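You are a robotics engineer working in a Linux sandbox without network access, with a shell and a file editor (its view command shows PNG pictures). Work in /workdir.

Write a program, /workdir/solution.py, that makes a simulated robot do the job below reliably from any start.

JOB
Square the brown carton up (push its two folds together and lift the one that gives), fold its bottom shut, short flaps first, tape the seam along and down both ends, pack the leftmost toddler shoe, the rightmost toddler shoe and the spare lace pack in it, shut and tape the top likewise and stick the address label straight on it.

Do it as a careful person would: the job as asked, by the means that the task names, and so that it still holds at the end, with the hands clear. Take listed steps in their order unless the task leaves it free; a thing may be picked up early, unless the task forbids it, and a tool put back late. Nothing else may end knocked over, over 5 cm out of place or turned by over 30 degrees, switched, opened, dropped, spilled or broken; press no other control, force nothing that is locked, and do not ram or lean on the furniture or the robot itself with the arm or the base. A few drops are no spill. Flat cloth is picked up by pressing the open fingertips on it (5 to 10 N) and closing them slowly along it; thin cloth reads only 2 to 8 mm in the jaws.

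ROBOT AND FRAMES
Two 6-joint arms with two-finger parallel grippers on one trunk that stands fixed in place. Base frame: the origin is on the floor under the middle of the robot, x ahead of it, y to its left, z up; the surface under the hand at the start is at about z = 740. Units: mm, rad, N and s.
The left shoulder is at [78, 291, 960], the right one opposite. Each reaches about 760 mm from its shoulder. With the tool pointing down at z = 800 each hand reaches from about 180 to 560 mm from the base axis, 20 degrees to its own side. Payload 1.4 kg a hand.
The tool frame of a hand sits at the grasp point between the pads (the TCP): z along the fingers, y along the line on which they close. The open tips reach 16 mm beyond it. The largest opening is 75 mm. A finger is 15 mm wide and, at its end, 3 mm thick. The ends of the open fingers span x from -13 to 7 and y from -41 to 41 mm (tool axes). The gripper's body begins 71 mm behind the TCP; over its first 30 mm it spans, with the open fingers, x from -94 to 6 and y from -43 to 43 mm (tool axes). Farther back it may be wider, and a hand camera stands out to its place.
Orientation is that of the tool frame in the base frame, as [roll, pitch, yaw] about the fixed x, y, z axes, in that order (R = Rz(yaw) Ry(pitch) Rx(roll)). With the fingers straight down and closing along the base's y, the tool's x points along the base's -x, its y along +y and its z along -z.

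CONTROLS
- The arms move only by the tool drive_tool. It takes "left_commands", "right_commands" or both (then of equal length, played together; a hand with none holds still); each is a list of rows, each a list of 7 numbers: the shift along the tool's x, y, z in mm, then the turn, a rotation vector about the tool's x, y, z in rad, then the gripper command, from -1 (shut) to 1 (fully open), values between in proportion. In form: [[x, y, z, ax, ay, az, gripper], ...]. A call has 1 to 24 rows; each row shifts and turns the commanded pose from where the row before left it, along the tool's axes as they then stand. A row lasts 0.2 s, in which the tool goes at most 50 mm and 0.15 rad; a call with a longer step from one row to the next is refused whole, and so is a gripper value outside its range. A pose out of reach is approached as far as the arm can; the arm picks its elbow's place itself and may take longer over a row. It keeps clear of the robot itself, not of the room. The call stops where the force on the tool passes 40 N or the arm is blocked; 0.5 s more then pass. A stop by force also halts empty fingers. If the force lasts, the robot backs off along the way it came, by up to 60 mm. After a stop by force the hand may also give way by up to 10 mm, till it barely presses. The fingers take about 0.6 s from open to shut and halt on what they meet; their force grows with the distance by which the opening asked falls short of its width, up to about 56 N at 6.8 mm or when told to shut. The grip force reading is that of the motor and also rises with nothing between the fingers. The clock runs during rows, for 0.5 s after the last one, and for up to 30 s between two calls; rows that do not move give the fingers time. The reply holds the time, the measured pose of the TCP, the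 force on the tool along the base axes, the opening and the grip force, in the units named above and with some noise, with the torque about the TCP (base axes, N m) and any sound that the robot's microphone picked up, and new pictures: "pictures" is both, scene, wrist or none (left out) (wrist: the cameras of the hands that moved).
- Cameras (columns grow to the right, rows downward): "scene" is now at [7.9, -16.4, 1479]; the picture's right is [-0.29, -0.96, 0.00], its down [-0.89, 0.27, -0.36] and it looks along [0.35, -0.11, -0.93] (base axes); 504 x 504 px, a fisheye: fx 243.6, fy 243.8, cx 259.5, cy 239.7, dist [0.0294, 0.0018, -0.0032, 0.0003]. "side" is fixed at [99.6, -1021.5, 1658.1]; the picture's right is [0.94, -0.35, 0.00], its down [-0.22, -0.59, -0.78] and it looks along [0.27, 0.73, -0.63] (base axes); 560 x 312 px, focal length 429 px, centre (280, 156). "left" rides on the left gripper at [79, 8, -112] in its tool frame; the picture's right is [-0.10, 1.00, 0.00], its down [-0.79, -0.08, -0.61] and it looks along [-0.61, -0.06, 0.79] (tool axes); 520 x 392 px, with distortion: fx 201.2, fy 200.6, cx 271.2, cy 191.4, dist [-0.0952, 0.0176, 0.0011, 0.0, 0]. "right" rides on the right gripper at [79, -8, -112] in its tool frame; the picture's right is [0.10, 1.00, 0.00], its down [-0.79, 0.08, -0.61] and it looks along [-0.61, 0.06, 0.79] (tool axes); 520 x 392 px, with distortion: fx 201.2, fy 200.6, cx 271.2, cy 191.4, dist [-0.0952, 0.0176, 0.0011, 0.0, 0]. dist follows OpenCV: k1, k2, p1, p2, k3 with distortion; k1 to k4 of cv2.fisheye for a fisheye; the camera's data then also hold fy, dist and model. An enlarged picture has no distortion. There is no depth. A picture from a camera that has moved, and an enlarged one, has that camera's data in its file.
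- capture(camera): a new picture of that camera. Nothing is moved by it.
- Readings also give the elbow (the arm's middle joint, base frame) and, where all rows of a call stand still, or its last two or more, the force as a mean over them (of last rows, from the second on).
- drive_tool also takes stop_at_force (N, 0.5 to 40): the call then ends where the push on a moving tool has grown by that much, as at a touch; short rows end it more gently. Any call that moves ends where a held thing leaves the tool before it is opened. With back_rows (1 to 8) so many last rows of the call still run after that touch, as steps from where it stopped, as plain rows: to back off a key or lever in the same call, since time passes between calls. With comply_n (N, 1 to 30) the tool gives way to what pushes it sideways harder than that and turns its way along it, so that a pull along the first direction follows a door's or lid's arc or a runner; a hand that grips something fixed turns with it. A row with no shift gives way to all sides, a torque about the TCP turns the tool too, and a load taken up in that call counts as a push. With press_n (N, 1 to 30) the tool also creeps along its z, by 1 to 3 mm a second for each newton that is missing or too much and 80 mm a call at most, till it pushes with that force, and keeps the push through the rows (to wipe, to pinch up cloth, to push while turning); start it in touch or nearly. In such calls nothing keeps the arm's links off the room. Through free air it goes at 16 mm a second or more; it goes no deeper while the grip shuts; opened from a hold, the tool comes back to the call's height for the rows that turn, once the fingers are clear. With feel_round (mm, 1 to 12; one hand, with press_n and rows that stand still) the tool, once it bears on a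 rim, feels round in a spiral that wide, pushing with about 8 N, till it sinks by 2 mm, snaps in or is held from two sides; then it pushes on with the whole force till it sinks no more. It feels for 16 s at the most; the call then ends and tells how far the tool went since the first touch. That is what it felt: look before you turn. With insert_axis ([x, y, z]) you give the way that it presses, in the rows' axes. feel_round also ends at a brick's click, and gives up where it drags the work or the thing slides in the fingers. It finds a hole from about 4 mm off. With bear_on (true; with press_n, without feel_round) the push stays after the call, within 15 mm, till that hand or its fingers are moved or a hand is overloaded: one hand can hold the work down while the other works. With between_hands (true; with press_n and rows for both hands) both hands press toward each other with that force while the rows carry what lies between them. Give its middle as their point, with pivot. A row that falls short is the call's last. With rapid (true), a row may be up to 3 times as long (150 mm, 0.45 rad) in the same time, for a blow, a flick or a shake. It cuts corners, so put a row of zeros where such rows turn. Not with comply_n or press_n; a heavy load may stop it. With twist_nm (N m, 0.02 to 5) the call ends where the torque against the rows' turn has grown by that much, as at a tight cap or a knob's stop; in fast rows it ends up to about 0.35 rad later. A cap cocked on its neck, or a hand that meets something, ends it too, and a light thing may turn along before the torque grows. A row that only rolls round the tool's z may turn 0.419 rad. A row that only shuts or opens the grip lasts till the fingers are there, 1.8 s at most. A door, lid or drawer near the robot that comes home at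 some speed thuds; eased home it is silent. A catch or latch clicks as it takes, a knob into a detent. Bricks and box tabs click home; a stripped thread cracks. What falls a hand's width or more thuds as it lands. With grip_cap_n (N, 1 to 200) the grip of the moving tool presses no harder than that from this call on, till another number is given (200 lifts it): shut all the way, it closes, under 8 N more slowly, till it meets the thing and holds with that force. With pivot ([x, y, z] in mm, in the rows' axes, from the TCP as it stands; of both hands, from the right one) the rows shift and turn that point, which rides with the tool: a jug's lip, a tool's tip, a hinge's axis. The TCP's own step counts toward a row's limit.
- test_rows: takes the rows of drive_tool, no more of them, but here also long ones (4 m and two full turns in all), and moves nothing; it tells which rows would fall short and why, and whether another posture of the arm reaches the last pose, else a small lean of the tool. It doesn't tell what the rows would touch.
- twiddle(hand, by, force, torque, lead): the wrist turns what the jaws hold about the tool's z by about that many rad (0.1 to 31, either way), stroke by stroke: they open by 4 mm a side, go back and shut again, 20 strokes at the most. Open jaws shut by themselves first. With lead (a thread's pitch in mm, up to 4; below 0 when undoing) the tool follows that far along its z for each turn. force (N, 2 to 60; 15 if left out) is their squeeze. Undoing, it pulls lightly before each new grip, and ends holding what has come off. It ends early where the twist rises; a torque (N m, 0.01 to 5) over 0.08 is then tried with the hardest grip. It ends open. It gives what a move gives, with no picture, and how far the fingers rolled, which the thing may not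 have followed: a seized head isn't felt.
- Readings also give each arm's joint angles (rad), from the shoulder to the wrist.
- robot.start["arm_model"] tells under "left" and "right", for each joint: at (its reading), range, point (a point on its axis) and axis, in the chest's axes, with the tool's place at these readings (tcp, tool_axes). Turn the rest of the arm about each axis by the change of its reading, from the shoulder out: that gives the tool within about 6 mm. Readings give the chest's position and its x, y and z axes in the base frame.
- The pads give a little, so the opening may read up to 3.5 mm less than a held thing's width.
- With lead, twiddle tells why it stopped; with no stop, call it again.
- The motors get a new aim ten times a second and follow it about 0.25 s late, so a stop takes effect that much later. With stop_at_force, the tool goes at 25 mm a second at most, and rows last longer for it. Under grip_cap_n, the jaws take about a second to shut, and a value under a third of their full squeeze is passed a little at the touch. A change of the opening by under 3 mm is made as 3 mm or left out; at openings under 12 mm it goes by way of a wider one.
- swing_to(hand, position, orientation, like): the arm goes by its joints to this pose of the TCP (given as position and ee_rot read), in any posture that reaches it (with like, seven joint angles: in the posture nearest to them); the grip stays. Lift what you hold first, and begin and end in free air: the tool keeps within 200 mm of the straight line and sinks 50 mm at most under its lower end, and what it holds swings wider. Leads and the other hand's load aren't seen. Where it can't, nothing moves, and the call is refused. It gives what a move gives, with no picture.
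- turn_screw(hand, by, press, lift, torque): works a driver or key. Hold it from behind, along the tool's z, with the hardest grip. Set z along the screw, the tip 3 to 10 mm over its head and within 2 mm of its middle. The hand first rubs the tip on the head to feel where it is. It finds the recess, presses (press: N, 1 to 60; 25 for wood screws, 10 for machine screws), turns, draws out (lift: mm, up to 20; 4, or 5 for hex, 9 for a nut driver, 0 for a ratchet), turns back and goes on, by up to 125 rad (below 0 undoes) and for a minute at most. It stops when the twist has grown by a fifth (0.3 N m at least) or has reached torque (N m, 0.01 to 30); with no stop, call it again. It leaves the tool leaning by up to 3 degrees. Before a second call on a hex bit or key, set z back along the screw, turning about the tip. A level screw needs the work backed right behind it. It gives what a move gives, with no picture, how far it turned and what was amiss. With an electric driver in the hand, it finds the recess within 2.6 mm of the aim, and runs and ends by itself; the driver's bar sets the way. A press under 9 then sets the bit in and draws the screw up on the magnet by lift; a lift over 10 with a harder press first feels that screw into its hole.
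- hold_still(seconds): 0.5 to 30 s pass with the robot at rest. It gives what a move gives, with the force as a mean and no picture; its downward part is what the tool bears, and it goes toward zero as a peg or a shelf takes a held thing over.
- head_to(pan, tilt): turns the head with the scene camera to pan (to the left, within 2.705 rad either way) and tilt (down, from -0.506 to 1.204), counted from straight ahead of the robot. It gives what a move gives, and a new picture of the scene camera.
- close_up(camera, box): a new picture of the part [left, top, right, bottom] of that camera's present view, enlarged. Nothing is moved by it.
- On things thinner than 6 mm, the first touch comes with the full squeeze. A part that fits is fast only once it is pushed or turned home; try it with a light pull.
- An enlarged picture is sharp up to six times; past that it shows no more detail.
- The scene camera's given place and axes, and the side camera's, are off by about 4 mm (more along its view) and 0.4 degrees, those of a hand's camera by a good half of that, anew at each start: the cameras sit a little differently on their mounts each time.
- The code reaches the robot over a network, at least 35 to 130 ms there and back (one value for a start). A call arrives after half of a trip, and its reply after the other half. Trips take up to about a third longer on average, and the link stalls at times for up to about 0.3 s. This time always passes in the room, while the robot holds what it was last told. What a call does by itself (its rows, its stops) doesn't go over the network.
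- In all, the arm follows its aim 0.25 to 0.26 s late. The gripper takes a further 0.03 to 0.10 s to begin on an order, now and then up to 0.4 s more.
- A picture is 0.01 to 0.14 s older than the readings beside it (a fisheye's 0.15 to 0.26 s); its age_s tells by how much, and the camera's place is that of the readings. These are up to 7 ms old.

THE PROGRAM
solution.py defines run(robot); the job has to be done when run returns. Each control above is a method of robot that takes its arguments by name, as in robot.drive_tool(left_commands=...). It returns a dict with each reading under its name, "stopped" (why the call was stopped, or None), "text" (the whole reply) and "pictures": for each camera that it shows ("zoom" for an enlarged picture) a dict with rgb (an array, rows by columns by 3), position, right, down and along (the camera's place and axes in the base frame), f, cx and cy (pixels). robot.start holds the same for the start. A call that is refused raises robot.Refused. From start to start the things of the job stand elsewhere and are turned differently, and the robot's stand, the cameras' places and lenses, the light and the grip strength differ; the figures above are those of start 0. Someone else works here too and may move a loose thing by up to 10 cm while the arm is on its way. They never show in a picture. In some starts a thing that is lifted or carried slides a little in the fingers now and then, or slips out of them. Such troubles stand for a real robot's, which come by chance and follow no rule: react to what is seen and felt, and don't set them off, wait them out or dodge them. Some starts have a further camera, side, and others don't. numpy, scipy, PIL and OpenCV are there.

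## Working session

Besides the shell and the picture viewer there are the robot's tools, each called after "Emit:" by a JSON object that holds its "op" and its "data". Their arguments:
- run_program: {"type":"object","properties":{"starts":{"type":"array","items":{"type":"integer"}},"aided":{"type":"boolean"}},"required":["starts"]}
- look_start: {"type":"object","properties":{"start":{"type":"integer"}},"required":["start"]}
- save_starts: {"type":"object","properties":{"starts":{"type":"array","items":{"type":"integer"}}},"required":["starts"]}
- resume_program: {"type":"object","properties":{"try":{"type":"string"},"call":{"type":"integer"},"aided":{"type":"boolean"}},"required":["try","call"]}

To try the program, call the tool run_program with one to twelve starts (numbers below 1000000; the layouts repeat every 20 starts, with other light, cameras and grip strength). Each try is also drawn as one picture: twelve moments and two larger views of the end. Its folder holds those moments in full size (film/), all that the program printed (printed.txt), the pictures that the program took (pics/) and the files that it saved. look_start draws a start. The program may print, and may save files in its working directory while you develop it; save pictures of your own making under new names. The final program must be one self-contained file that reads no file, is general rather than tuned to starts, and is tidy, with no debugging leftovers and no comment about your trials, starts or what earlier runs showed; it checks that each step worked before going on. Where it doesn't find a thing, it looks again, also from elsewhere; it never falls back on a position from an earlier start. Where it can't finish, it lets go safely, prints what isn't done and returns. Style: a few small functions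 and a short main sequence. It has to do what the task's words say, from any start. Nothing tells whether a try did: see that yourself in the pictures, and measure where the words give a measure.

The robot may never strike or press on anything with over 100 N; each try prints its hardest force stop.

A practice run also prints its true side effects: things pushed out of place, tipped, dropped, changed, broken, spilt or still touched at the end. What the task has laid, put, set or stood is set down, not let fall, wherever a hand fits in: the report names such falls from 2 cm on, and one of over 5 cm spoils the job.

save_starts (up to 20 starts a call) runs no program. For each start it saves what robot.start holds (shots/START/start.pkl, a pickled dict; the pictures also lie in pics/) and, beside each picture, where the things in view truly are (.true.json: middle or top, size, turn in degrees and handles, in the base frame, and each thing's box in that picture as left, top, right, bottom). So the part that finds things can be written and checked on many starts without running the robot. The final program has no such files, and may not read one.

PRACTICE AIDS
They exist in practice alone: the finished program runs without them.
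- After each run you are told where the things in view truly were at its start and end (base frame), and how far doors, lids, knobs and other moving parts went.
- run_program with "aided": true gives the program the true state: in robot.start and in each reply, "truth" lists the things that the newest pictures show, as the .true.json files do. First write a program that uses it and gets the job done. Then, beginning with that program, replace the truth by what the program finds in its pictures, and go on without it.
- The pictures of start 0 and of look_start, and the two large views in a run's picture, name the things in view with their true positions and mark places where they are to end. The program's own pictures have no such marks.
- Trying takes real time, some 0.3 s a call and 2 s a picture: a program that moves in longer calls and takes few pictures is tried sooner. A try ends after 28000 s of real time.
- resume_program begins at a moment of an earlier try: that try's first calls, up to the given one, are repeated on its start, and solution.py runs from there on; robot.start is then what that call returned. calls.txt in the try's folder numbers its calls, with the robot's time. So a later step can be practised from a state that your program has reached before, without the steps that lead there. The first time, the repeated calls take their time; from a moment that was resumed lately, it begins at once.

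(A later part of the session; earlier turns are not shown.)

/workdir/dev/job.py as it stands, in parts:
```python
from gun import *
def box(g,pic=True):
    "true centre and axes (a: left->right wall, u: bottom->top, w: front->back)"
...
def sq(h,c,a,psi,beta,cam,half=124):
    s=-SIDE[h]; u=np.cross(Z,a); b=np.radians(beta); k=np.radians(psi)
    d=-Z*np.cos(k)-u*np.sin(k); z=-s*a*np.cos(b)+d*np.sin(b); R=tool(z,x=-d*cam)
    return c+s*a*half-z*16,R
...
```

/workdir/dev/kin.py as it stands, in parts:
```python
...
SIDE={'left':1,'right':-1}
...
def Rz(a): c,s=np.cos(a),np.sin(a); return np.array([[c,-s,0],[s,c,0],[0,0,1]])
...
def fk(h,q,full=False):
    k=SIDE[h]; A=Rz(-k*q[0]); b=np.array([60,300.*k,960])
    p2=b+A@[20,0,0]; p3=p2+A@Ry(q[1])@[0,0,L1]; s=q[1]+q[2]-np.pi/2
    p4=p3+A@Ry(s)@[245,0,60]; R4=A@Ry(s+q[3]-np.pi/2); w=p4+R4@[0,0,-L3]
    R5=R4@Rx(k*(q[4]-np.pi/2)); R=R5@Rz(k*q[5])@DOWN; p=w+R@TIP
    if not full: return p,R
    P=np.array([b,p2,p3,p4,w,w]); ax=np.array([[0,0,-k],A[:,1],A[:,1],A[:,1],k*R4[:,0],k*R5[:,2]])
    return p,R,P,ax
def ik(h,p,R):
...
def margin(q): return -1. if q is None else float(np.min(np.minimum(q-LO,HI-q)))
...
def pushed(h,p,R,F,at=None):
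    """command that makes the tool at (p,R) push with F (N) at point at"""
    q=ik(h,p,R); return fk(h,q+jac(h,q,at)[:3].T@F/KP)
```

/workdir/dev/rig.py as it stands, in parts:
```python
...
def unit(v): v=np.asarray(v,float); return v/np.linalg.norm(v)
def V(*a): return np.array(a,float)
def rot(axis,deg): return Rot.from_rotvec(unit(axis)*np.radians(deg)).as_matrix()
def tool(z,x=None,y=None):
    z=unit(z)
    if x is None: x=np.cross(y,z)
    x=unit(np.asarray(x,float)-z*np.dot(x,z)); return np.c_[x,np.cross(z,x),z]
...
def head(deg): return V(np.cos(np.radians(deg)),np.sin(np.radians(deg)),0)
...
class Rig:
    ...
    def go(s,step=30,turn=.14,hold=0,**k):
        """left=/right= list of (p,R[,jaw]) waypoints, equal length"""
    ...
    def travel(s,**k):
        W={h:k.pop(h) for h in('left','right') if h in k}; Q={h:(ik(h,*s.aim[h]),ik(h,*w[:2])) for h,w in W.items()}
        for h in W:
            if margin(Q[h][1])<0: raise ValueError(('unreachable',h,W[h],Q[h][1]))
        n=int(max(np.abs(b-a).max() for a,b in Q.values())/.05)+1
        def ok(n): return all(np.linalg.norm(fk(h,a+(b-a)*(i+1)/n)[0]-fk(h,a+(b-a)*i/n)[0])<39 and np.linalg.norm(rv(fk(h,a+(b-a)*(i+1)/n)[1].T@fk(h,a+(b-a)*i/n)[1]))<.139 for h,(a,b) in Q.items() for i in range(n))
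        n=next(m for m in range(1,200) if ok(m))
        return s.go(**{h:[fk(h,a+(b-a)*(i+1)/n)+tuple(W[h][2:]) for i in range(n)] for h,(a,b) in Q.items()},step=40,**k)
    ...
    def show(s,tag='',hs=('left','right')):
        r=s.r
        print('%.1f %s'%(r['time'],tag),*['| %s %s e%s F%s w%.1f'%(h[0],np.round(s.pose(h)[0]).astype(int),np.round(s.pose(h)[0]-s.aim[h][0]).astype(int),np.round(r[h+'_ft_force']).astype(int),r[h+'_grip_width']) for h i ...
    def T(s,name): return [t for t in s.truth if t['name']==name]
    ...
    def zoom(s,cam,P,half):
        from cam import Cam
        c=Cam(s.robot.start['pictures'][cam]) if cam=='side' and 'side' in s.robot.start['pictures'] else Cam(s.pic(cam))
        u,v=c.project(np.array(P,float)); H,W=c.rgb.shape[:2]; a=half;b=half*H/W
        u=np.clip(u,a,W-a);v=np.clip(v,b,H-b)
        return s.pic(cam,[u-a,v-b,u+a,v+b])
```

```bash
cd /workdir
python - <<'E'
s=open('dev/job.py').read()
s=s[:s.index("def sq(")]+'''def pivot(g,C,a,F,half=123.5,pitch=15):
    "both closed fingertips on the end walls at C"
    f=np.cross(Z,a); o={}
    for h,k in SIDE.items():
        R=rot(a,pitch)@tool(-Z*np.cos(.66)+a*k*np.sin(.66),x=-f); P=C-a*k*half
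        o[h]=pushed(h,P-R[:,2]*16-a*k*2,R,a*k*F+Z*.55*(F>0))+(-1,)
    return o
def path(g,W,**k): return g.go(**{h:[w[h] for w in W] for h in W[0]},**k)
def turn1(g,to,a2,F=5):
    c,a,f,w=box(g); a=unit(a*[1,1,0]); f=np.cross(Z,a)
    C=c-f*35; C[2]=740+45; C-=a*5
    g.go(**{h:(V(*g.aim[h][0][:2],max(g.aim[h][0][2],950)),None,-1) for h in SIDE})
    g.travel(**pivot(g,V(*C[:2],940),a,0,160)); path(g,[pivot(g,C,a,0,145)],step=20,hold=1); g.show('beside')
    path(g,[pivot(g,C,a,0),pivot(g,C,a,F)],step=6,hold=2); g.show('squeeze'); box(g)
    E=V(*to,740+172)-np.cross(Z,a2)*43
    for t in (.25,.5,.75,1): path(g,[pivot(g,C+(E+Z*16-C)*t,unit(a*(1-t)+a2*t),F)],step=8,hold=2); g.show(t); box(g)
    path(g,[pivot(g,E-Z*4,a2,F)],step=4,hold=2); g.show('down'); box(g)
    path(g,[pivot(g,E,a2,0),pivot(g,E,a2,0,160),pivot(g,E+Z*60,a2,0,190,30)],step=8); box(g)
'''
open('dev/job.py','w').write(s)
E
cat > solution.py <<'E'
import sys; sys.path.insert(0,'/workdir/dev')
from job import *
def run(robot):
    g=Rig(robot)
    turn1(g,(380,-110),head(-100))
E
python tools/dry.py 20 47.2 | grep -v box | head -30
```

```text
47.0 beside | l [387  47 797] e[0 0 0] F[-3  0 -2] w0.0 | r [ 308 -256  797] e[0 0 0] F[-3  3 -2] w49.6
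47.0 squeeze | l [375   8 809] e[0 0 0] F[-3  0 -2] w0.0 | r [ 316 -223  806] e[0 0 0] F[-3  3 -2] w49.6
47.0 0.25 | l [370  10 844] e[0 0 0] F[-3  0 -2] w0.0 | r [ 314 -223  842] e[0 0 0] F[-3  3 -2] w49.6
47.0 0.5 | l [364  12 880] e[0 0 0] F[-3  0 -2] w0.0 | r [ 313 -222  878] e[0 0 0] F[-3  3 -2] w49.6
47.0 0.75 | l [359  13 916] e[0 0 0] F[-3  0 -2] w0.0 | r [ 312 -222  913] e[0 0 0] F[-3  3 -2] w49.6
47.0 1 | l [353  15 952] e[0 0 0] F[-3  0 -2] w0.0 | r [ 310 -222  949] e[0 0 0] F[-3  3 -2] w49.6
47.0 down | l [353  14 932] e[0 0 0] F[-3  0 -2] w0.0 | r [ 310 -222  929] e[0 0 0] F[-3  3 -2] w49.6
```

Emit:
{"op": "resume_program", "data": {"try": "020_start3", "call": 29, "aided": true}}

```text
start 3: the program ran to its end; ended at 71 s after 26 calls; force stops 0; side effects: none; picture: runs/024_start3/film.png
truly, at the start (base frame, mm): brown carton middle [405.0, -44.0, 742.0], turned -102.0 degrees; toddler shoe middle [570.0, 231.0, 771.0], turned -128.0 degrees; brown carton inside top [362.0, -34.0, 828.0], turned -102.0 degrees; toddler shoe middle [501.0, 129.0, 771.0], turned -113.0 degrees; spare lace pack middle [434.0, 261.0, 754.0], turned -31.0 degrees; address label middle [673.0, 30.0, 815.0], turned -102.0 degrees; brown carton front bottom flap middle [313.0, -24.0, 742.0], turned to 0.0 degrees (shut 90.0, open 0.0); brown carton left bottom flap middle [325.0, 10.0, 749.0], turned to 0.0 degrees (shut 90.0, open 0.0); brown carton back bottom flap middle [278.0, -190.0, 752.0], turned to 0.0 degrees (shut 90.0, open 0.0); brown carton right bottom flap middle [274.0, -225.0, 745.0], turned to -0.0 degrees (shut 90.0, open 0.0); brown carton left wall middle [413.0, -9.0, 749.0], turned to 2.0 degrees (shut 90.0, open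 0.0); brown carton back wall middle [370.0, -210.0, 752.0], turned to 178.0 degrees (shut 90.0, open 0.0); brown carton right wall middle [362.0, -244.0, 745.0], turned to 2.0 degrees (shut 90.0, open 0.0); brown carton left top flap middle [500.0, -28.0, 749.0], turned to 0.0 degrees (shut 90.0, open 0.0); brown carton front top flap middle [497.0, -63.0, 742.0], turned to 0.0 degrees (shut 90.0, open 0.0); brown carton back top flap middle [461.0, -229.0, 752.0], turned to 0.0 degrees (shut 90.0, open 0.0)
truly, at the end (base frame, mm): brown carton middle [371.0, -112.0, 876.0], turned -99.0 degrees; toddler shoe middle [570.0, 231.0, 771.0], turned -128.0 degrees; brown carton inside top [457.0, -125.0, 921.0], turned -99.0 degrees; toddler shoe middle [502.0, 130.0, 771.0], turned -114.0 degrees; spare lace pack middle [434.0, 261.0, 754.0], turned -31.0 degrees; address label middle [673.0, 30.0, 815.0], turned -102.0 degrees; brown carton left bottom flap middle [475.0, -11.0, 966.0], turned to -0.0 degrees (shut 90.0, open 0.0); brown carton right bottom flap middle [436.0, -252.0, 966.0], turned to 0.0 degrees (shut 90.0, open 0.0); brown carton left wall middle [475.0, -11.0, 876.0], turned to 85.7 degrees (shut 90.0, open 0.0); brown carton right wall middle [437.0, -252.0, 876.0], turned to 85.7 degrees (shut 90.0, open 0.0); brown carton front bottom flap middle [371.0, -112.0, 970.0], turned to 0.3 degrees (shut 90.0, open 0.0); brown carton left top flap middle [475.0, -12.0, 787.0], turned to 1.2 degrees (shut 90.0, open 0.0); brown carton right top flap middle [436.0, -252.0, 787.0], turned to 0.0 degrees (shut 90.0, open 0.0); red tape gun middle [242.0, -484.0, 769.0], turned 49.0 degrees; brown carton front top flap middle [372.0, -112.0, 783.0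], turned to 0.9 degrees (shut 90.0, open 0.0); brown carton back bottom flap middle [540.0, -151.0, 970.0], turned to -0.1 degrees (shut 90.0, open 0.0)
truly, parts that move: brown carton front bottom flap turns from 90 (shut) to 0 (open) degrees: 0 at the start, 0 to 0.3 on the way, 0.3 at the end; brown carton left bottom flap turns from 90 (shut) to 0 (open) degrees: 0 at the start, 0 to 0 on the way, -0 at the end; brown carton back bottom flap turns from 90 (shut) to 0 (open) degrees: 0 at the start, -0.1 to 0 on the way, -0.1 at the end; brown carton right bottom flap turns from 90 (shut) to 0 (open) degrees: -0 at the start, -0 to -0 on the way, 0 at the end; brown carton left wall turns from 90 (shut) to 0 (open) degrees: 2 at the start, 2 to 87.6 on the way, 85.7 at the end; brown carton back wall turns from 90 (shut) to 0 (open) degrees: 178 at the start, 92.4 to 178 on the way, 92.4 at the end; brown carton right wall turns from 90 (shut) to 0 (open) degrees: 2 at the start, 2 to 87.6 on the way, 85.7 at the end; brown carton left top flap turns from 90 (shut) to 0 (open) degrees: 0 at the start, 0 to 1.2 on the way, 1.2 at the end
    box [ 383.5 -119.   828. ] a [-0.25 -0.97  0.  ] w [ 0. -0.  1.] bbf=0 btf=0 bw=97 fbf=0 ftf=0 lbf=-0 ltf=1 lw=83 rbf=0 rtf=0 rw=83
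52.4 beside | l [391  46 805] e[ 4 -1  7] F[1 1 3] w0.0 | r [ 310 -258  802] e[ 2 -2  5] F[ 0 -1  4] w0.0
55.0 squeeze | l [382  23 803] e[ 7 15 -5] F[-4  7  2] w0.0 | r [ 315 -235  800] e[ -1 -12  -6] F[-3 -5  0] w0.0
    box [ 383.5 -121.   827.5] a [-0.25 -0.97 -0.  ] w [-0. -0.  1.] bbf=0 btf=0 bw=99 fbf=0 ftf=0 lbf=-0 ltf=1 lw=81 rbf=0 rtf=0 rw=81
57.3 0.25 | l [378  24 830] e[  8  14 -15] F[ 4  3 -2] w0.0 | r [ 310 -233  831] e[ -4 -11 -11] F[-2 -3 -3] w0.0
    box [ 384.5 -121.5  849.5] a [-0.26 -0.97  0.02] w [ 0.15 -0.02  0.99] bbf=0 btf=0 bw=99 fbf=0 ftf=0 lbf=-0 ltf=1 lw=81 rbf=0 rtf=0 rw=81
59.6 0.5 | l [369  26 865] e[  5  15 -16] F[ 3  3 -2] w0.0 | r [ 311 -234  866] e[ -2 -11 -12] F[-1 -5 -3] w0.0
    box [ 387.5 -120.5  875.5] a [-0.23 -0.97  0.03] w [ 0.35 -0.05  0.93] bbf=0 bw=99 fbf=0 ftf=0 lbf=-0 ltf=1 lw=81 rbf=0 rtf=0 rw=81
61.9 0.75 | l [361  27 900] e[  3  14 -16] F[ 2  4 -3] w0.0 | r [ 309 -234  901] e[ -2 -12 -13] F[-1 -4 -3] w0.0
    box [ 387.5 -121.   897. ] a [-0.2  -0.98  0.04] w [ 0.59 -0.09  0.8 ] bbf=0 bw=99 fbf=0 ftf=0 lbf=-0 ltf=1 lw=81 rbf=0 rtf=0 rw=81
64.2 1 | l [355  29 936] e[  2  15 -15] F[ 0  4 -2] w0.0 | r [ 308 -234  937] e[ -2 -12 -12] F[-1 -3 -3] w0.0
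    box [ 383.5 -120.   908.5] a [-0.18 -0.98  0.06] w [ 0.89 -0.13  0.43] bbf=0 bw=99 fbf=0 ftf=0 lbf=-0 ltf=1 lw=81 rbf=0 rtf=0 rw=81
66.7 down | l [360  26 931] e[ 6 12  0] F[2 4 2] w0.0 | r [ 311 -236  925] e[  1 -14  -4] F[-1 -4  2] w0.0
    box [ 387.5 -117.5  900. ] a [-0.18 -0.98  0.02] w [ 0.91 -0.16  0.38] bbf=0 bw=92 fbf=0 ftf=3 lbf=-0 ltf=1 lw=88 rbf=0 rtf=0 rw=88
    box [ 456.  -131.5  876. ] a [-0.16 -0.99  0.  ] w [ 0.99 -0.16  0.  ] bbf=-0 fbf=0 ftf=1 lbf=-0 ltf=1 lw=86 rbf=0 rtf=0 rw=86
```

```bash
cd /workdir
cat > dev/col.py <<'E'
from rig import *
def balls(o=0):
    B=[]
    for z,x,r in((13,-3,3),(5,2,4),(5,-12,4),(-10,0,6),(-10,-25,6),(-30,-3,9),(-30,-25,9),(-30,-43,9),(-55,-7,13),(-55,-35,13),(-55,-62,13)):
        B+=[(x,s*min(o/2+r*.7,43-r),z,r) for s in(1,-1)]
    B+=[(x,y,-86,15) for x in(-9,-32,-56,-79) for y in(-28,0,28)]
    B+=[(-44,0,-125,32),(-44,0,-166,38),(79,0,-114,22),(45,0,-120,8),(15,0,-125,8)]
    return np.array(B,float)
def spheres(h,p,R,o=0,arm=True):
    B=balls(o); P=p+B[:,:3]@R.T; r=B[:,3]; q=ik(h,p,R)
    if arm and q is not None:
        J=fk(h,q,True)[2]; t=np.linspace(0,1,6)[:,None]
        P=np.r_[P,J[1]+(J[2]-J[1])*t,J[2]+(J[3]-J[2])*t,[(J[3]+J[4])/2]]; r=np.r_[r,[42]*6,[40]*6,35]
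    return P,r
def gap(S,box):
    c,A,half=box; d=np.abs((S[0]-c)@A)-half
    return float((np.linalg.norm(np.maximum(d,0),axis=1)+np.minimum(d.max(1),0)-S[1]).min())
def apart(S,T): return float((np.linalg.norm(S[0][:,None]-T[0],axis=2)-S[1][:,None]-T[1]).min())
def flapbox(c,a,side,ang):
    "flap on top of a standing carton with wall centre c; side: outward unit vector"
    short=abs(side@a)>.7; H=c+side*(120 if short else 85)+Z*(46.6 if short else 51); k=np.radians(ang)
    d=Z*np.cos(k)-side*np.sin(k); n=side*np.cos(k)+Z*np.sin(k)
    return H+d*43+n*1.75,np.c_[d,n,np.cross(d,n)],V(43,1.75,82 if short else 118)
def wallbox(c,a,side):
    short=abs(side@a)>.7
    return c+side*(121.75 if short else 86.75),np.c_[Z,side,np.cross(Z,side)],V(46.6 if short else 51,1.75,88 if short else 123)
PLATE=(V(45,0,835),np.eye(3),V(115,430,25))
E
cat > /tmp/s.py <<'E'
import sys; sys.path.insert(0,'/workdir/dev')
from col import *
import itertools
def tips(c,a,k,off,angs,r=62):
    s=-a*k; f=np.cross(Z,a); H=c+s*120+Z*46.6+f*off
    return [H+(Z*np.cos(t)-s*np.sin(t))*r+(s*np.cos(t)+Z*np.sin(t))*6 for t in np.radians(angs)]
for c,yaw in((V(380,-110,876),-100),(V(340,-200,876),-100),(V(380,-110,795),-100)):
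  a=head(yaw); f=np.cross(Z,a)
  for h,k in SIDE.items():
    res=[]
    for tilt,pitch,roll,off in itertools.product((15,25,35),(0,10,20,30),range(-90,91,30),(0,20,40)):
        R=rot(a,pitch)@tool(-Z+a*k*np.tan(np.radians(tilt)),x=-f)@Rz(np.radians(roll)); angs=(-10,45,90,135)
        P=[t-R[:,2]*14 for t in tips(c,a,k,off,angs)]
        m=min(margin(ik(h,p,R)) for p in P)
        if m<.1: continue
        gp=min(gap((S[0][2:],S[1][2:]),b) for p,t in zip(P,angs) for S in[spheres(h,p,R)] for b in(flapbox(c,a,f,0),flapbox(c,a,-f,0),wallbox(c,a,-a*k)))
        g2=min(gap((S[0][10:],S[1][10:]),flapbox(c,a,-a*k,t)) for p,t in zip(P,angs) for S in[spheres(h,p,R)])
        res.append((round(min(m*50,gp,g2*3+3),1),round(m,2),round(gp),round(g2),tilt,pitch,roll,off))
    print(c,h,sorted(res)[::-1][:4])
E
python /tmp/s.py
```

```text
[ 380. -110.  876.] left [(24.3, 0.49, 27, 7, 15, 20, 60, 20), (23.9, 0.51, 30, 7, 15, 20, 90, 40), (22.6, 0.55, 23, 7, 15, 20, 90, 20), (20.9, 0.45, 21, 10, 25, 10, 90, 0)]
[ 380. -110.  876.] right [(25.3, 0.59, 27, 7, 15, 20, -60, 20), (23.9, 0.62, 30, 7, 15, 20, -90, 40), (22.6, 0.61, 23, 7, 15, 20, -90, 20), (21.4, 0.45, 21, 10, 25, 10, -90, 20)]
[ 340. -200.  876.] left [(20.9, 0.42, 21, 10, 25, 10, 90, 0), (18.5, 0.65, 19, 8, 25, 20, 90, 20), (18.5, 0.6, 19, 8, 25, 20, 90, 40), (18.5, 0.37, 23, 7, 15, 20, 90, 20)]
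[ 340. -200.  876.] right [(24.6, 0.49, 27, 7, 15, 20, -60, 20), (23.9, 0.51, 30, 7, 15, 20, -90, 40), (22.6, 0.5, 23, 7, 15, 20, -90, 20), (18.5, 0.37, 19, 8, 25, 20, -90, 40)]
[ 380. -110.  795.] left [(29.4, 0.59, 31, 10, 15, 10, 90, 20), (26.4, 0.58, 26, 10, 15, 10, 60, 0), (25.3, 0.81, 27, 7, 15, 20, 60, 20), (23.9, 0.82, 30, 7, 15, 20, 90, 40)]
[ 380. -110.  795.] right [(30.6, 0.73, 31, 10, 15, 10, -90, 20), (27.1, 0.54, 31, 11, 15, 0, -90, 0), (26.4, 0.72, 26, 10, 15, 10, -60, 0), (25.3, 0.77, 27, 7, 15, 20, -60, 20)]
```

```bash
cd /workdir && python - <<'E'
s=open('dev/job.py').read()
s=s.replace("from gun import *","from gun import *\nfrom col import *")
old=s[s.index("    path(g,[pivot(g,C,a,0),pivot(g,C,a,F)],step=6"):]
new='''    path(g,[pivot(g,C,a,0),pivot(g,C,a,F)],step=6,hold=2)
    E=V(*to,740+172)-np.cross(Z,a2)*43
    path(g,[pivot(g,C+(E+Z*36-C)*t,unit(a*(1-t)+a2*t),F) for t in(.25,.5,.75,1)],step=8,hold=2); g.show('up'); box(g)
    path(g,[pivot(g,E,a2,F)],step=5,hold=2); g.show('down'); box(g)
    path(g,[pivot(g,E,a2,0),pivot(g,E,a2,0,160),pivot(g,E+Z*60,a2,0,175,30)],step=8)
def standing(g):
    c,a,u,w=box(g); a=unit(a*[1,1,0]); a*=np.sign(-a[1]); return c,a,np.cross(Z,a)
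def short_pose(c,a,ang,r=62,out=0):
    f=np.cross(Z,a); o={}; t=np.radians(ang)
    for h,k in SIDE.items():
        s=-a*k; R=rot(a,12)@tool(-Z+a*k*.5,x=s); T=c+s*120+Z*46.6+f*10+(Z*np.cos(t)-s*np.sin(t))*r+(s*np.cos(t)+Z*np.sin(t))*(5+out)
        o[h]=(T-R@V(-3,0,15),R,-1)
    return o
def shorts(g):
    c,a,f=standing(g)
    g.travel(**short_pose(c,a,-25,75,20))
    for top in (90,115,140):
        path(g,[short_pose(c,a,t) for t in np.arange(-15,top+1,15 if top==90 else 13 if top==115 else 15.5)],step=12,hold=2); g.show(top); box(g); g.zoom('side',c+Z*60,70)
        path(g,[short_pose(c,a,t) for t in np.linspace(top,-15,8)],step=15); box(g)
    g.zoom('side',c+Z*60,70)
'''
open('dev/job.py','w').write(s.replace(old,new))
E
cat > solution.py <<'E'
import sys; sys.path.insert(0,'/workdir/dev')
from job import *
def run(robot):
    g=Rig(robot)
    turn1(g,(380,-110),head(-100))
    shorts(g)
E
python tools/dry.py 20 47.2 | grep -v box | head -30; cat > /tmp/s.py <<'E'
import sys; sys.path.insert(0,'/workdir/dev')
from job import *
for t in(0,45,90,115,140):
    o=short_pose(V(380,-110,876),head(-100),t); print(t,apart(*[spheres(h,*o[h][:2]) for h in SIDE]),[margin(ik(h,*o[h][:2])) for h in SIDE])
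E
python /tmp/s.py
```

```text
47.0 beside | l [387  47 797] e[0 0 0] F[-3  0 -2] w0.0 | r [ 308 -256  797] e[0 0 0] F[-3  3 -2] w49.6
47.0 up | l [353  15 971] e[0 0 0] F[-3  0 -2] w0.0 | r [ 310 -222  969] e[0 0 0] F[-3  3 -2] w49.6
47.0 down | l [353  14 936] e[0 0 0] F[-3  0 -2] w0.0 | r [ 310 -222  933] e[0 0 0] F[-3  3 -2] w49.6
47.0 90 | l [408 -56 891] e[0 0 0] F[-3  0 -2] w0.0 | r [ 374 -186  891] e[0 0 0] F[-3  3 -2] w49.6
47.0 115 | l [409 -52 865] e[0 0 0] F[-3  0 -2] w0.0 | r [ 373 -190  865] e[0 0 0] F[-3  3 -2] w49.6
47.0 140 | l [412 -38 842] e[0 0 0] F[-3  0 -2] w0.0 | r [ 369 -204  842] e[0 0 0] F[-3  3 -2] w49.6
0 174.3842132590043 [0.4994281630916111, 0.5025376318486428]
45 83.77404020373791 [0.5519907088867322, 0.6258494991331476]
90 40.384213259004326 [0.7085097394015787, 0.8209007509887256]
115 47.775865049052726 [0.8103512704837408, 0.9269815836179125]
140 77.01810522668364 [0.8991776674765439, 0.8434025626450437]
```

```bash
cd /workdir; echo ------; cat solution.py; echo ------; cat dev/rig.py
```

```text
------
import sys; sys.path.insert(0,'/workdir/dev')
from job import *
def run(robot):
    g=Rig(robot)
    turn1(g,(380,-110),head(-100))
    shorts(g)
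------
import numpy as np, time, json
from scipy.spatial.transform import Rotation as Rot
np.set_printoptions(precision=2,suppress=True,linewidth=200)
Z=np.array([0,0,1.])
def unit(v): v=np.asarray(v,float); return v/np.linalg.norm(v)
def V(*a): return np.array(a,float)
def rot(axis,deg): return Rot.from_rotvec(unit(axis)*np.radians(deg)).as_matrix()
def tool(z,x=None,y=None):
    z=unit(z)
    if x is None: x=np.cross(y,z)
    x=unit(np.asarray(x,float)-z*np.dot(x,z)); return np.c_[x,np.cross(z,x),z]
def eul(R): return Rot.from_matrix(R).as_euler('xyz').tolist()
def rv(R): return Rot.from_matrix(R).as_rotvec()
def head(deg): return V(np.cos(np.radians(deg)),np.sin(np.radians(deg)),0)
from kin import *
class Rig:
    def __init__(s,robot):
        s.robot=robot; s.r=robot.start; s.truth=robot.start.get('truth')
        s.aim={h:s.pose(h) for h in('left','right')}
        s.jaw={h:(1. if s.r[h+'_grip_width']>70 else -1. if s.r[h+'_finger_force']>3 or s.r[h+'_grip_width']<3 else s.r[h+'_grip_width']/37.5-1) for h in('left','right')}
        if s.r['time']>0: s.recall()
    def recall(s):
        import glob
        for f in sorted(glob.glob('/workdir/runs/*/log.jsonl'))[::-1]:
            best=None
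            for l in open(f):
                e=json.loads(l)
                if e['time']<=s.r['time']+.05: best=e
            if best and s.r['time']-best['time']<12 and all(np.linalg.norm(V(*best[h+'_position'])-s.pose(h)[0])<4 for h in s.aim):
                s.aim={h:(np.array(a[0]),np.array(a[1])) for h,a in best['aim'].items()}; s.jaw=best.get('jaw',s.jaw); s.memo=best.get('memo',{}); s.log(); return
        print('NO RECALL')
    memo={}
    def pose(s,h): return np.array(s.r[h+'_position']),Rot.from_euler('xyz',s.r[h+'_ee_rot']).as_matrix()
    def call(s,name,**k):
        r=getattr(s.robot,name)(**k)
        if 'left_position' in r: s.r=r
        if 'truth' in r: s.truth=r['truth']
        if name!='drive_tool': s.log()
        return r
    def swing(s,h,p,R,like=None):
        k={} if like is None else {'like':list(like)}
        r=s.call('swing_to',hand=h,position=list(map(float,p)),orientation=eul(R),**k); s.aim[h]=(np.array(p,float),R); s.log(); return r
    def go(s,step=30,turn=.14,hold=0,**k):
        """left=/right= list of (p,R[,jaw]) waypoints, equal length"""
        W={h:k.pop(h) for h in('left','right') if h in k}
        W={h:(w if isinstance(w,list) else [w]) for h,w in W.items()}
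        n=max(len(w) for w in W.values()); rows={h:[] for h in W}; aims={h:[] for h in W}
        cur={h:s.aim[h] for h in W}; jaw=dict(s.jaw)
        for i in range(n):
            T={}
            for h,w in W.items():
                t=w[min(i,len(w)-1)]
                T[h]=(cur[h][0] if t[0] is None else np.array(t[0],float),cur[h][1] if t[1] is None else t[1])
                if len(t)>2: jaw[h]=float(t[2])
            m=max(1,*[int(np.ceil(max(np.linalg.norm(T[h][0]-cur[h][0])/step,np.linalg.norm(rv(cur[h][1].T@T[h][1]))/turn)-1e-6)) for h in W])
            for h in W:
                p,R=cur[h]; dp=(T[h][0]-p)/m; w=rv(R.T@T[h][1])/m; dR=Rot.from_rotvec(w).as_matrix()
                for j in range(m):
                    rows[h].append([*map(float,R.T@dp),*map(float,w),jaw[h]]); p=p+dp; R=R@dR; aims[h].append((p,R))
                cur[h]=T[h]
        for h in W:
            rows[h]+=[[0,0,0,0,0,0,jaw[h]]]*hold; aims[h]+=[cur[h]]*hold
        for h in W:
            m=[margin(ik(h,*x)) for x in aims[h]]; i=int(np.argmin(m))
            if m[i]<.03: print('   TIGHT',h,i,'of',len(m),ik(h,*aims[h][i]))
        N=len(next(iter(rows.values()))); k.setdefault('pictures','none')
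        for a in range(0,N,24):
            r=s.call('drive_tool',**{h+'_commands':rows[h][a:a+24] for h in W},**k)
            for h in W: s.jaw[h]=rows[h][a:a+24][-1][6]; s.aim[h]=aims[h][a:a+24][-1]
            extra=[l for l in r['text'].split('\n') if l and not any(l.startswith(x) for x in('time','left_','right_','chest','head pan','left joints','right joints'))]
            if extra and not r['stopped']: print('   !',extra)
            if 'out of reach' in r['text']: s.resync(W,r)
            if r['stopped'] or 'press_n' in k or 'comply_n' in k:
                for h in W: s.aim[h]=s.pose(h)
            s.log()
            if r['stopped']: print('   STOP',r['stopped'][:90]); break
        return r
    def resync(s,W,r):
        for h in W:
            if h+' hand out of reach' in r['text']: s.aim[h]=s.pose(h)
    def q(s,h): return np.array(s.r[h+'_joint angles'])[[0,1,3,4,5,6]]
    def log(s):
        with open('log.jsonl','a') as f: f.write(json.dumps({'jaw':s.jaw,'memo':s.memo,'aim':{h:[a[0].tolist(),a[1].tolist()] for h,a in s.aim.items()},**{k:v for k,v in s.r.items() if k not in('pictures','text')}},default=str)+'\n')
    def travel(s,**k):
        W={h:k.pop(h) for h in('left','right') if h in k}; Q={h:(ik(h,*s.aim[h]),ik(h,*w[:2])) for h,w in W.items()}
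        for h in W:
            if margin(Q[h][1])<0: raise ValueError(('unreachable',h,W[h],Q[h][1]))
        n=int(max(np.abs(b-a).max() for a,b in Q.values())/.05)+1
        def ok(n): return all(np.linalg.norm(fk(h,a+(b-a)*(i+1)/n)[0]-fk(h,a+(b-a)*i/n)[0])<39 and np.linalg.norm(rv(fk(h,a+(b-a)*(i+1)/n)[1].T@fk(h,a+(b-a)*i/n)[1]))<.139 for h,(a,b) in Q.items() for i in range(n))
        n=next(m for m in range(1,200) if ok(m))
        return s.go(**{h:[fk(h,a+(b-a)*(i+1)/n)+tuple(W[h][2:]) for i in range(n)] for h,(a,b) in Q.items()},step=40,**k)
    def grip(s,h,g,n=3,**k): return s.go(**{h:(None,None,g)},hold=n,**k)
    def by(s,h,d,**k): return s.go(**{h:(s.aim[h][0]+d,None)},**k)
    def show(s,tag='',hs=('left','right')):
        r=s.r
        print('%.1f %s'%(r['time'],tag),*['| %s %s e%s F%s w%.1f'%(h[0],np.round(s.pose(h)[0]).astype(int),np.round(s.pose(h)[0]-s.aim[h][0]).astype(int),np.round(r[h+'_ft_force']).astype(int),r[h+'_grip_width']) for h in hs])
    def T(s,name): return [t for t in s.truth if t['name']==name]
    def angles(s):
        print('    ',' '.join('%s=%.0f'%(''.join(w[0] for w in t['name'].split()[2:]),t['now']) for t in sorted(s.truth,key=lambda t:t['name']) if 'now' in t and 'carton' in t['name']),[(t.get('top',t.get('centre')),t['yaw'],t.get('tilt')) for t in s.truth if t['name'] in('brown carton inside','brown carton')])
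    def pic(s,cam='side',box=None):
        r=s.call('capture',camera=cam) if box is None else s.call('close_up',camera=cam,box=list(map(int,box)))
        return list(r['pictures'].values())[0]
    def zoom(s,cam,P,half):
        from cam import Cam
        c=Cam(s.robot.start['pictures'][cam]) if cam=='side' and 'side' in s.robot.start['pictures'] else Cam(s.pic(cam))
        u,v=c.project(np.array(P,float)); H,W=c.rgb.shape[:2]; a=half;b=half*H/W
        u=np.clip(u,a,W-a);v=np.clip(v,b,H-b)
        return s.pic(cam,[u-a,v-b,u+a,v+b])
```

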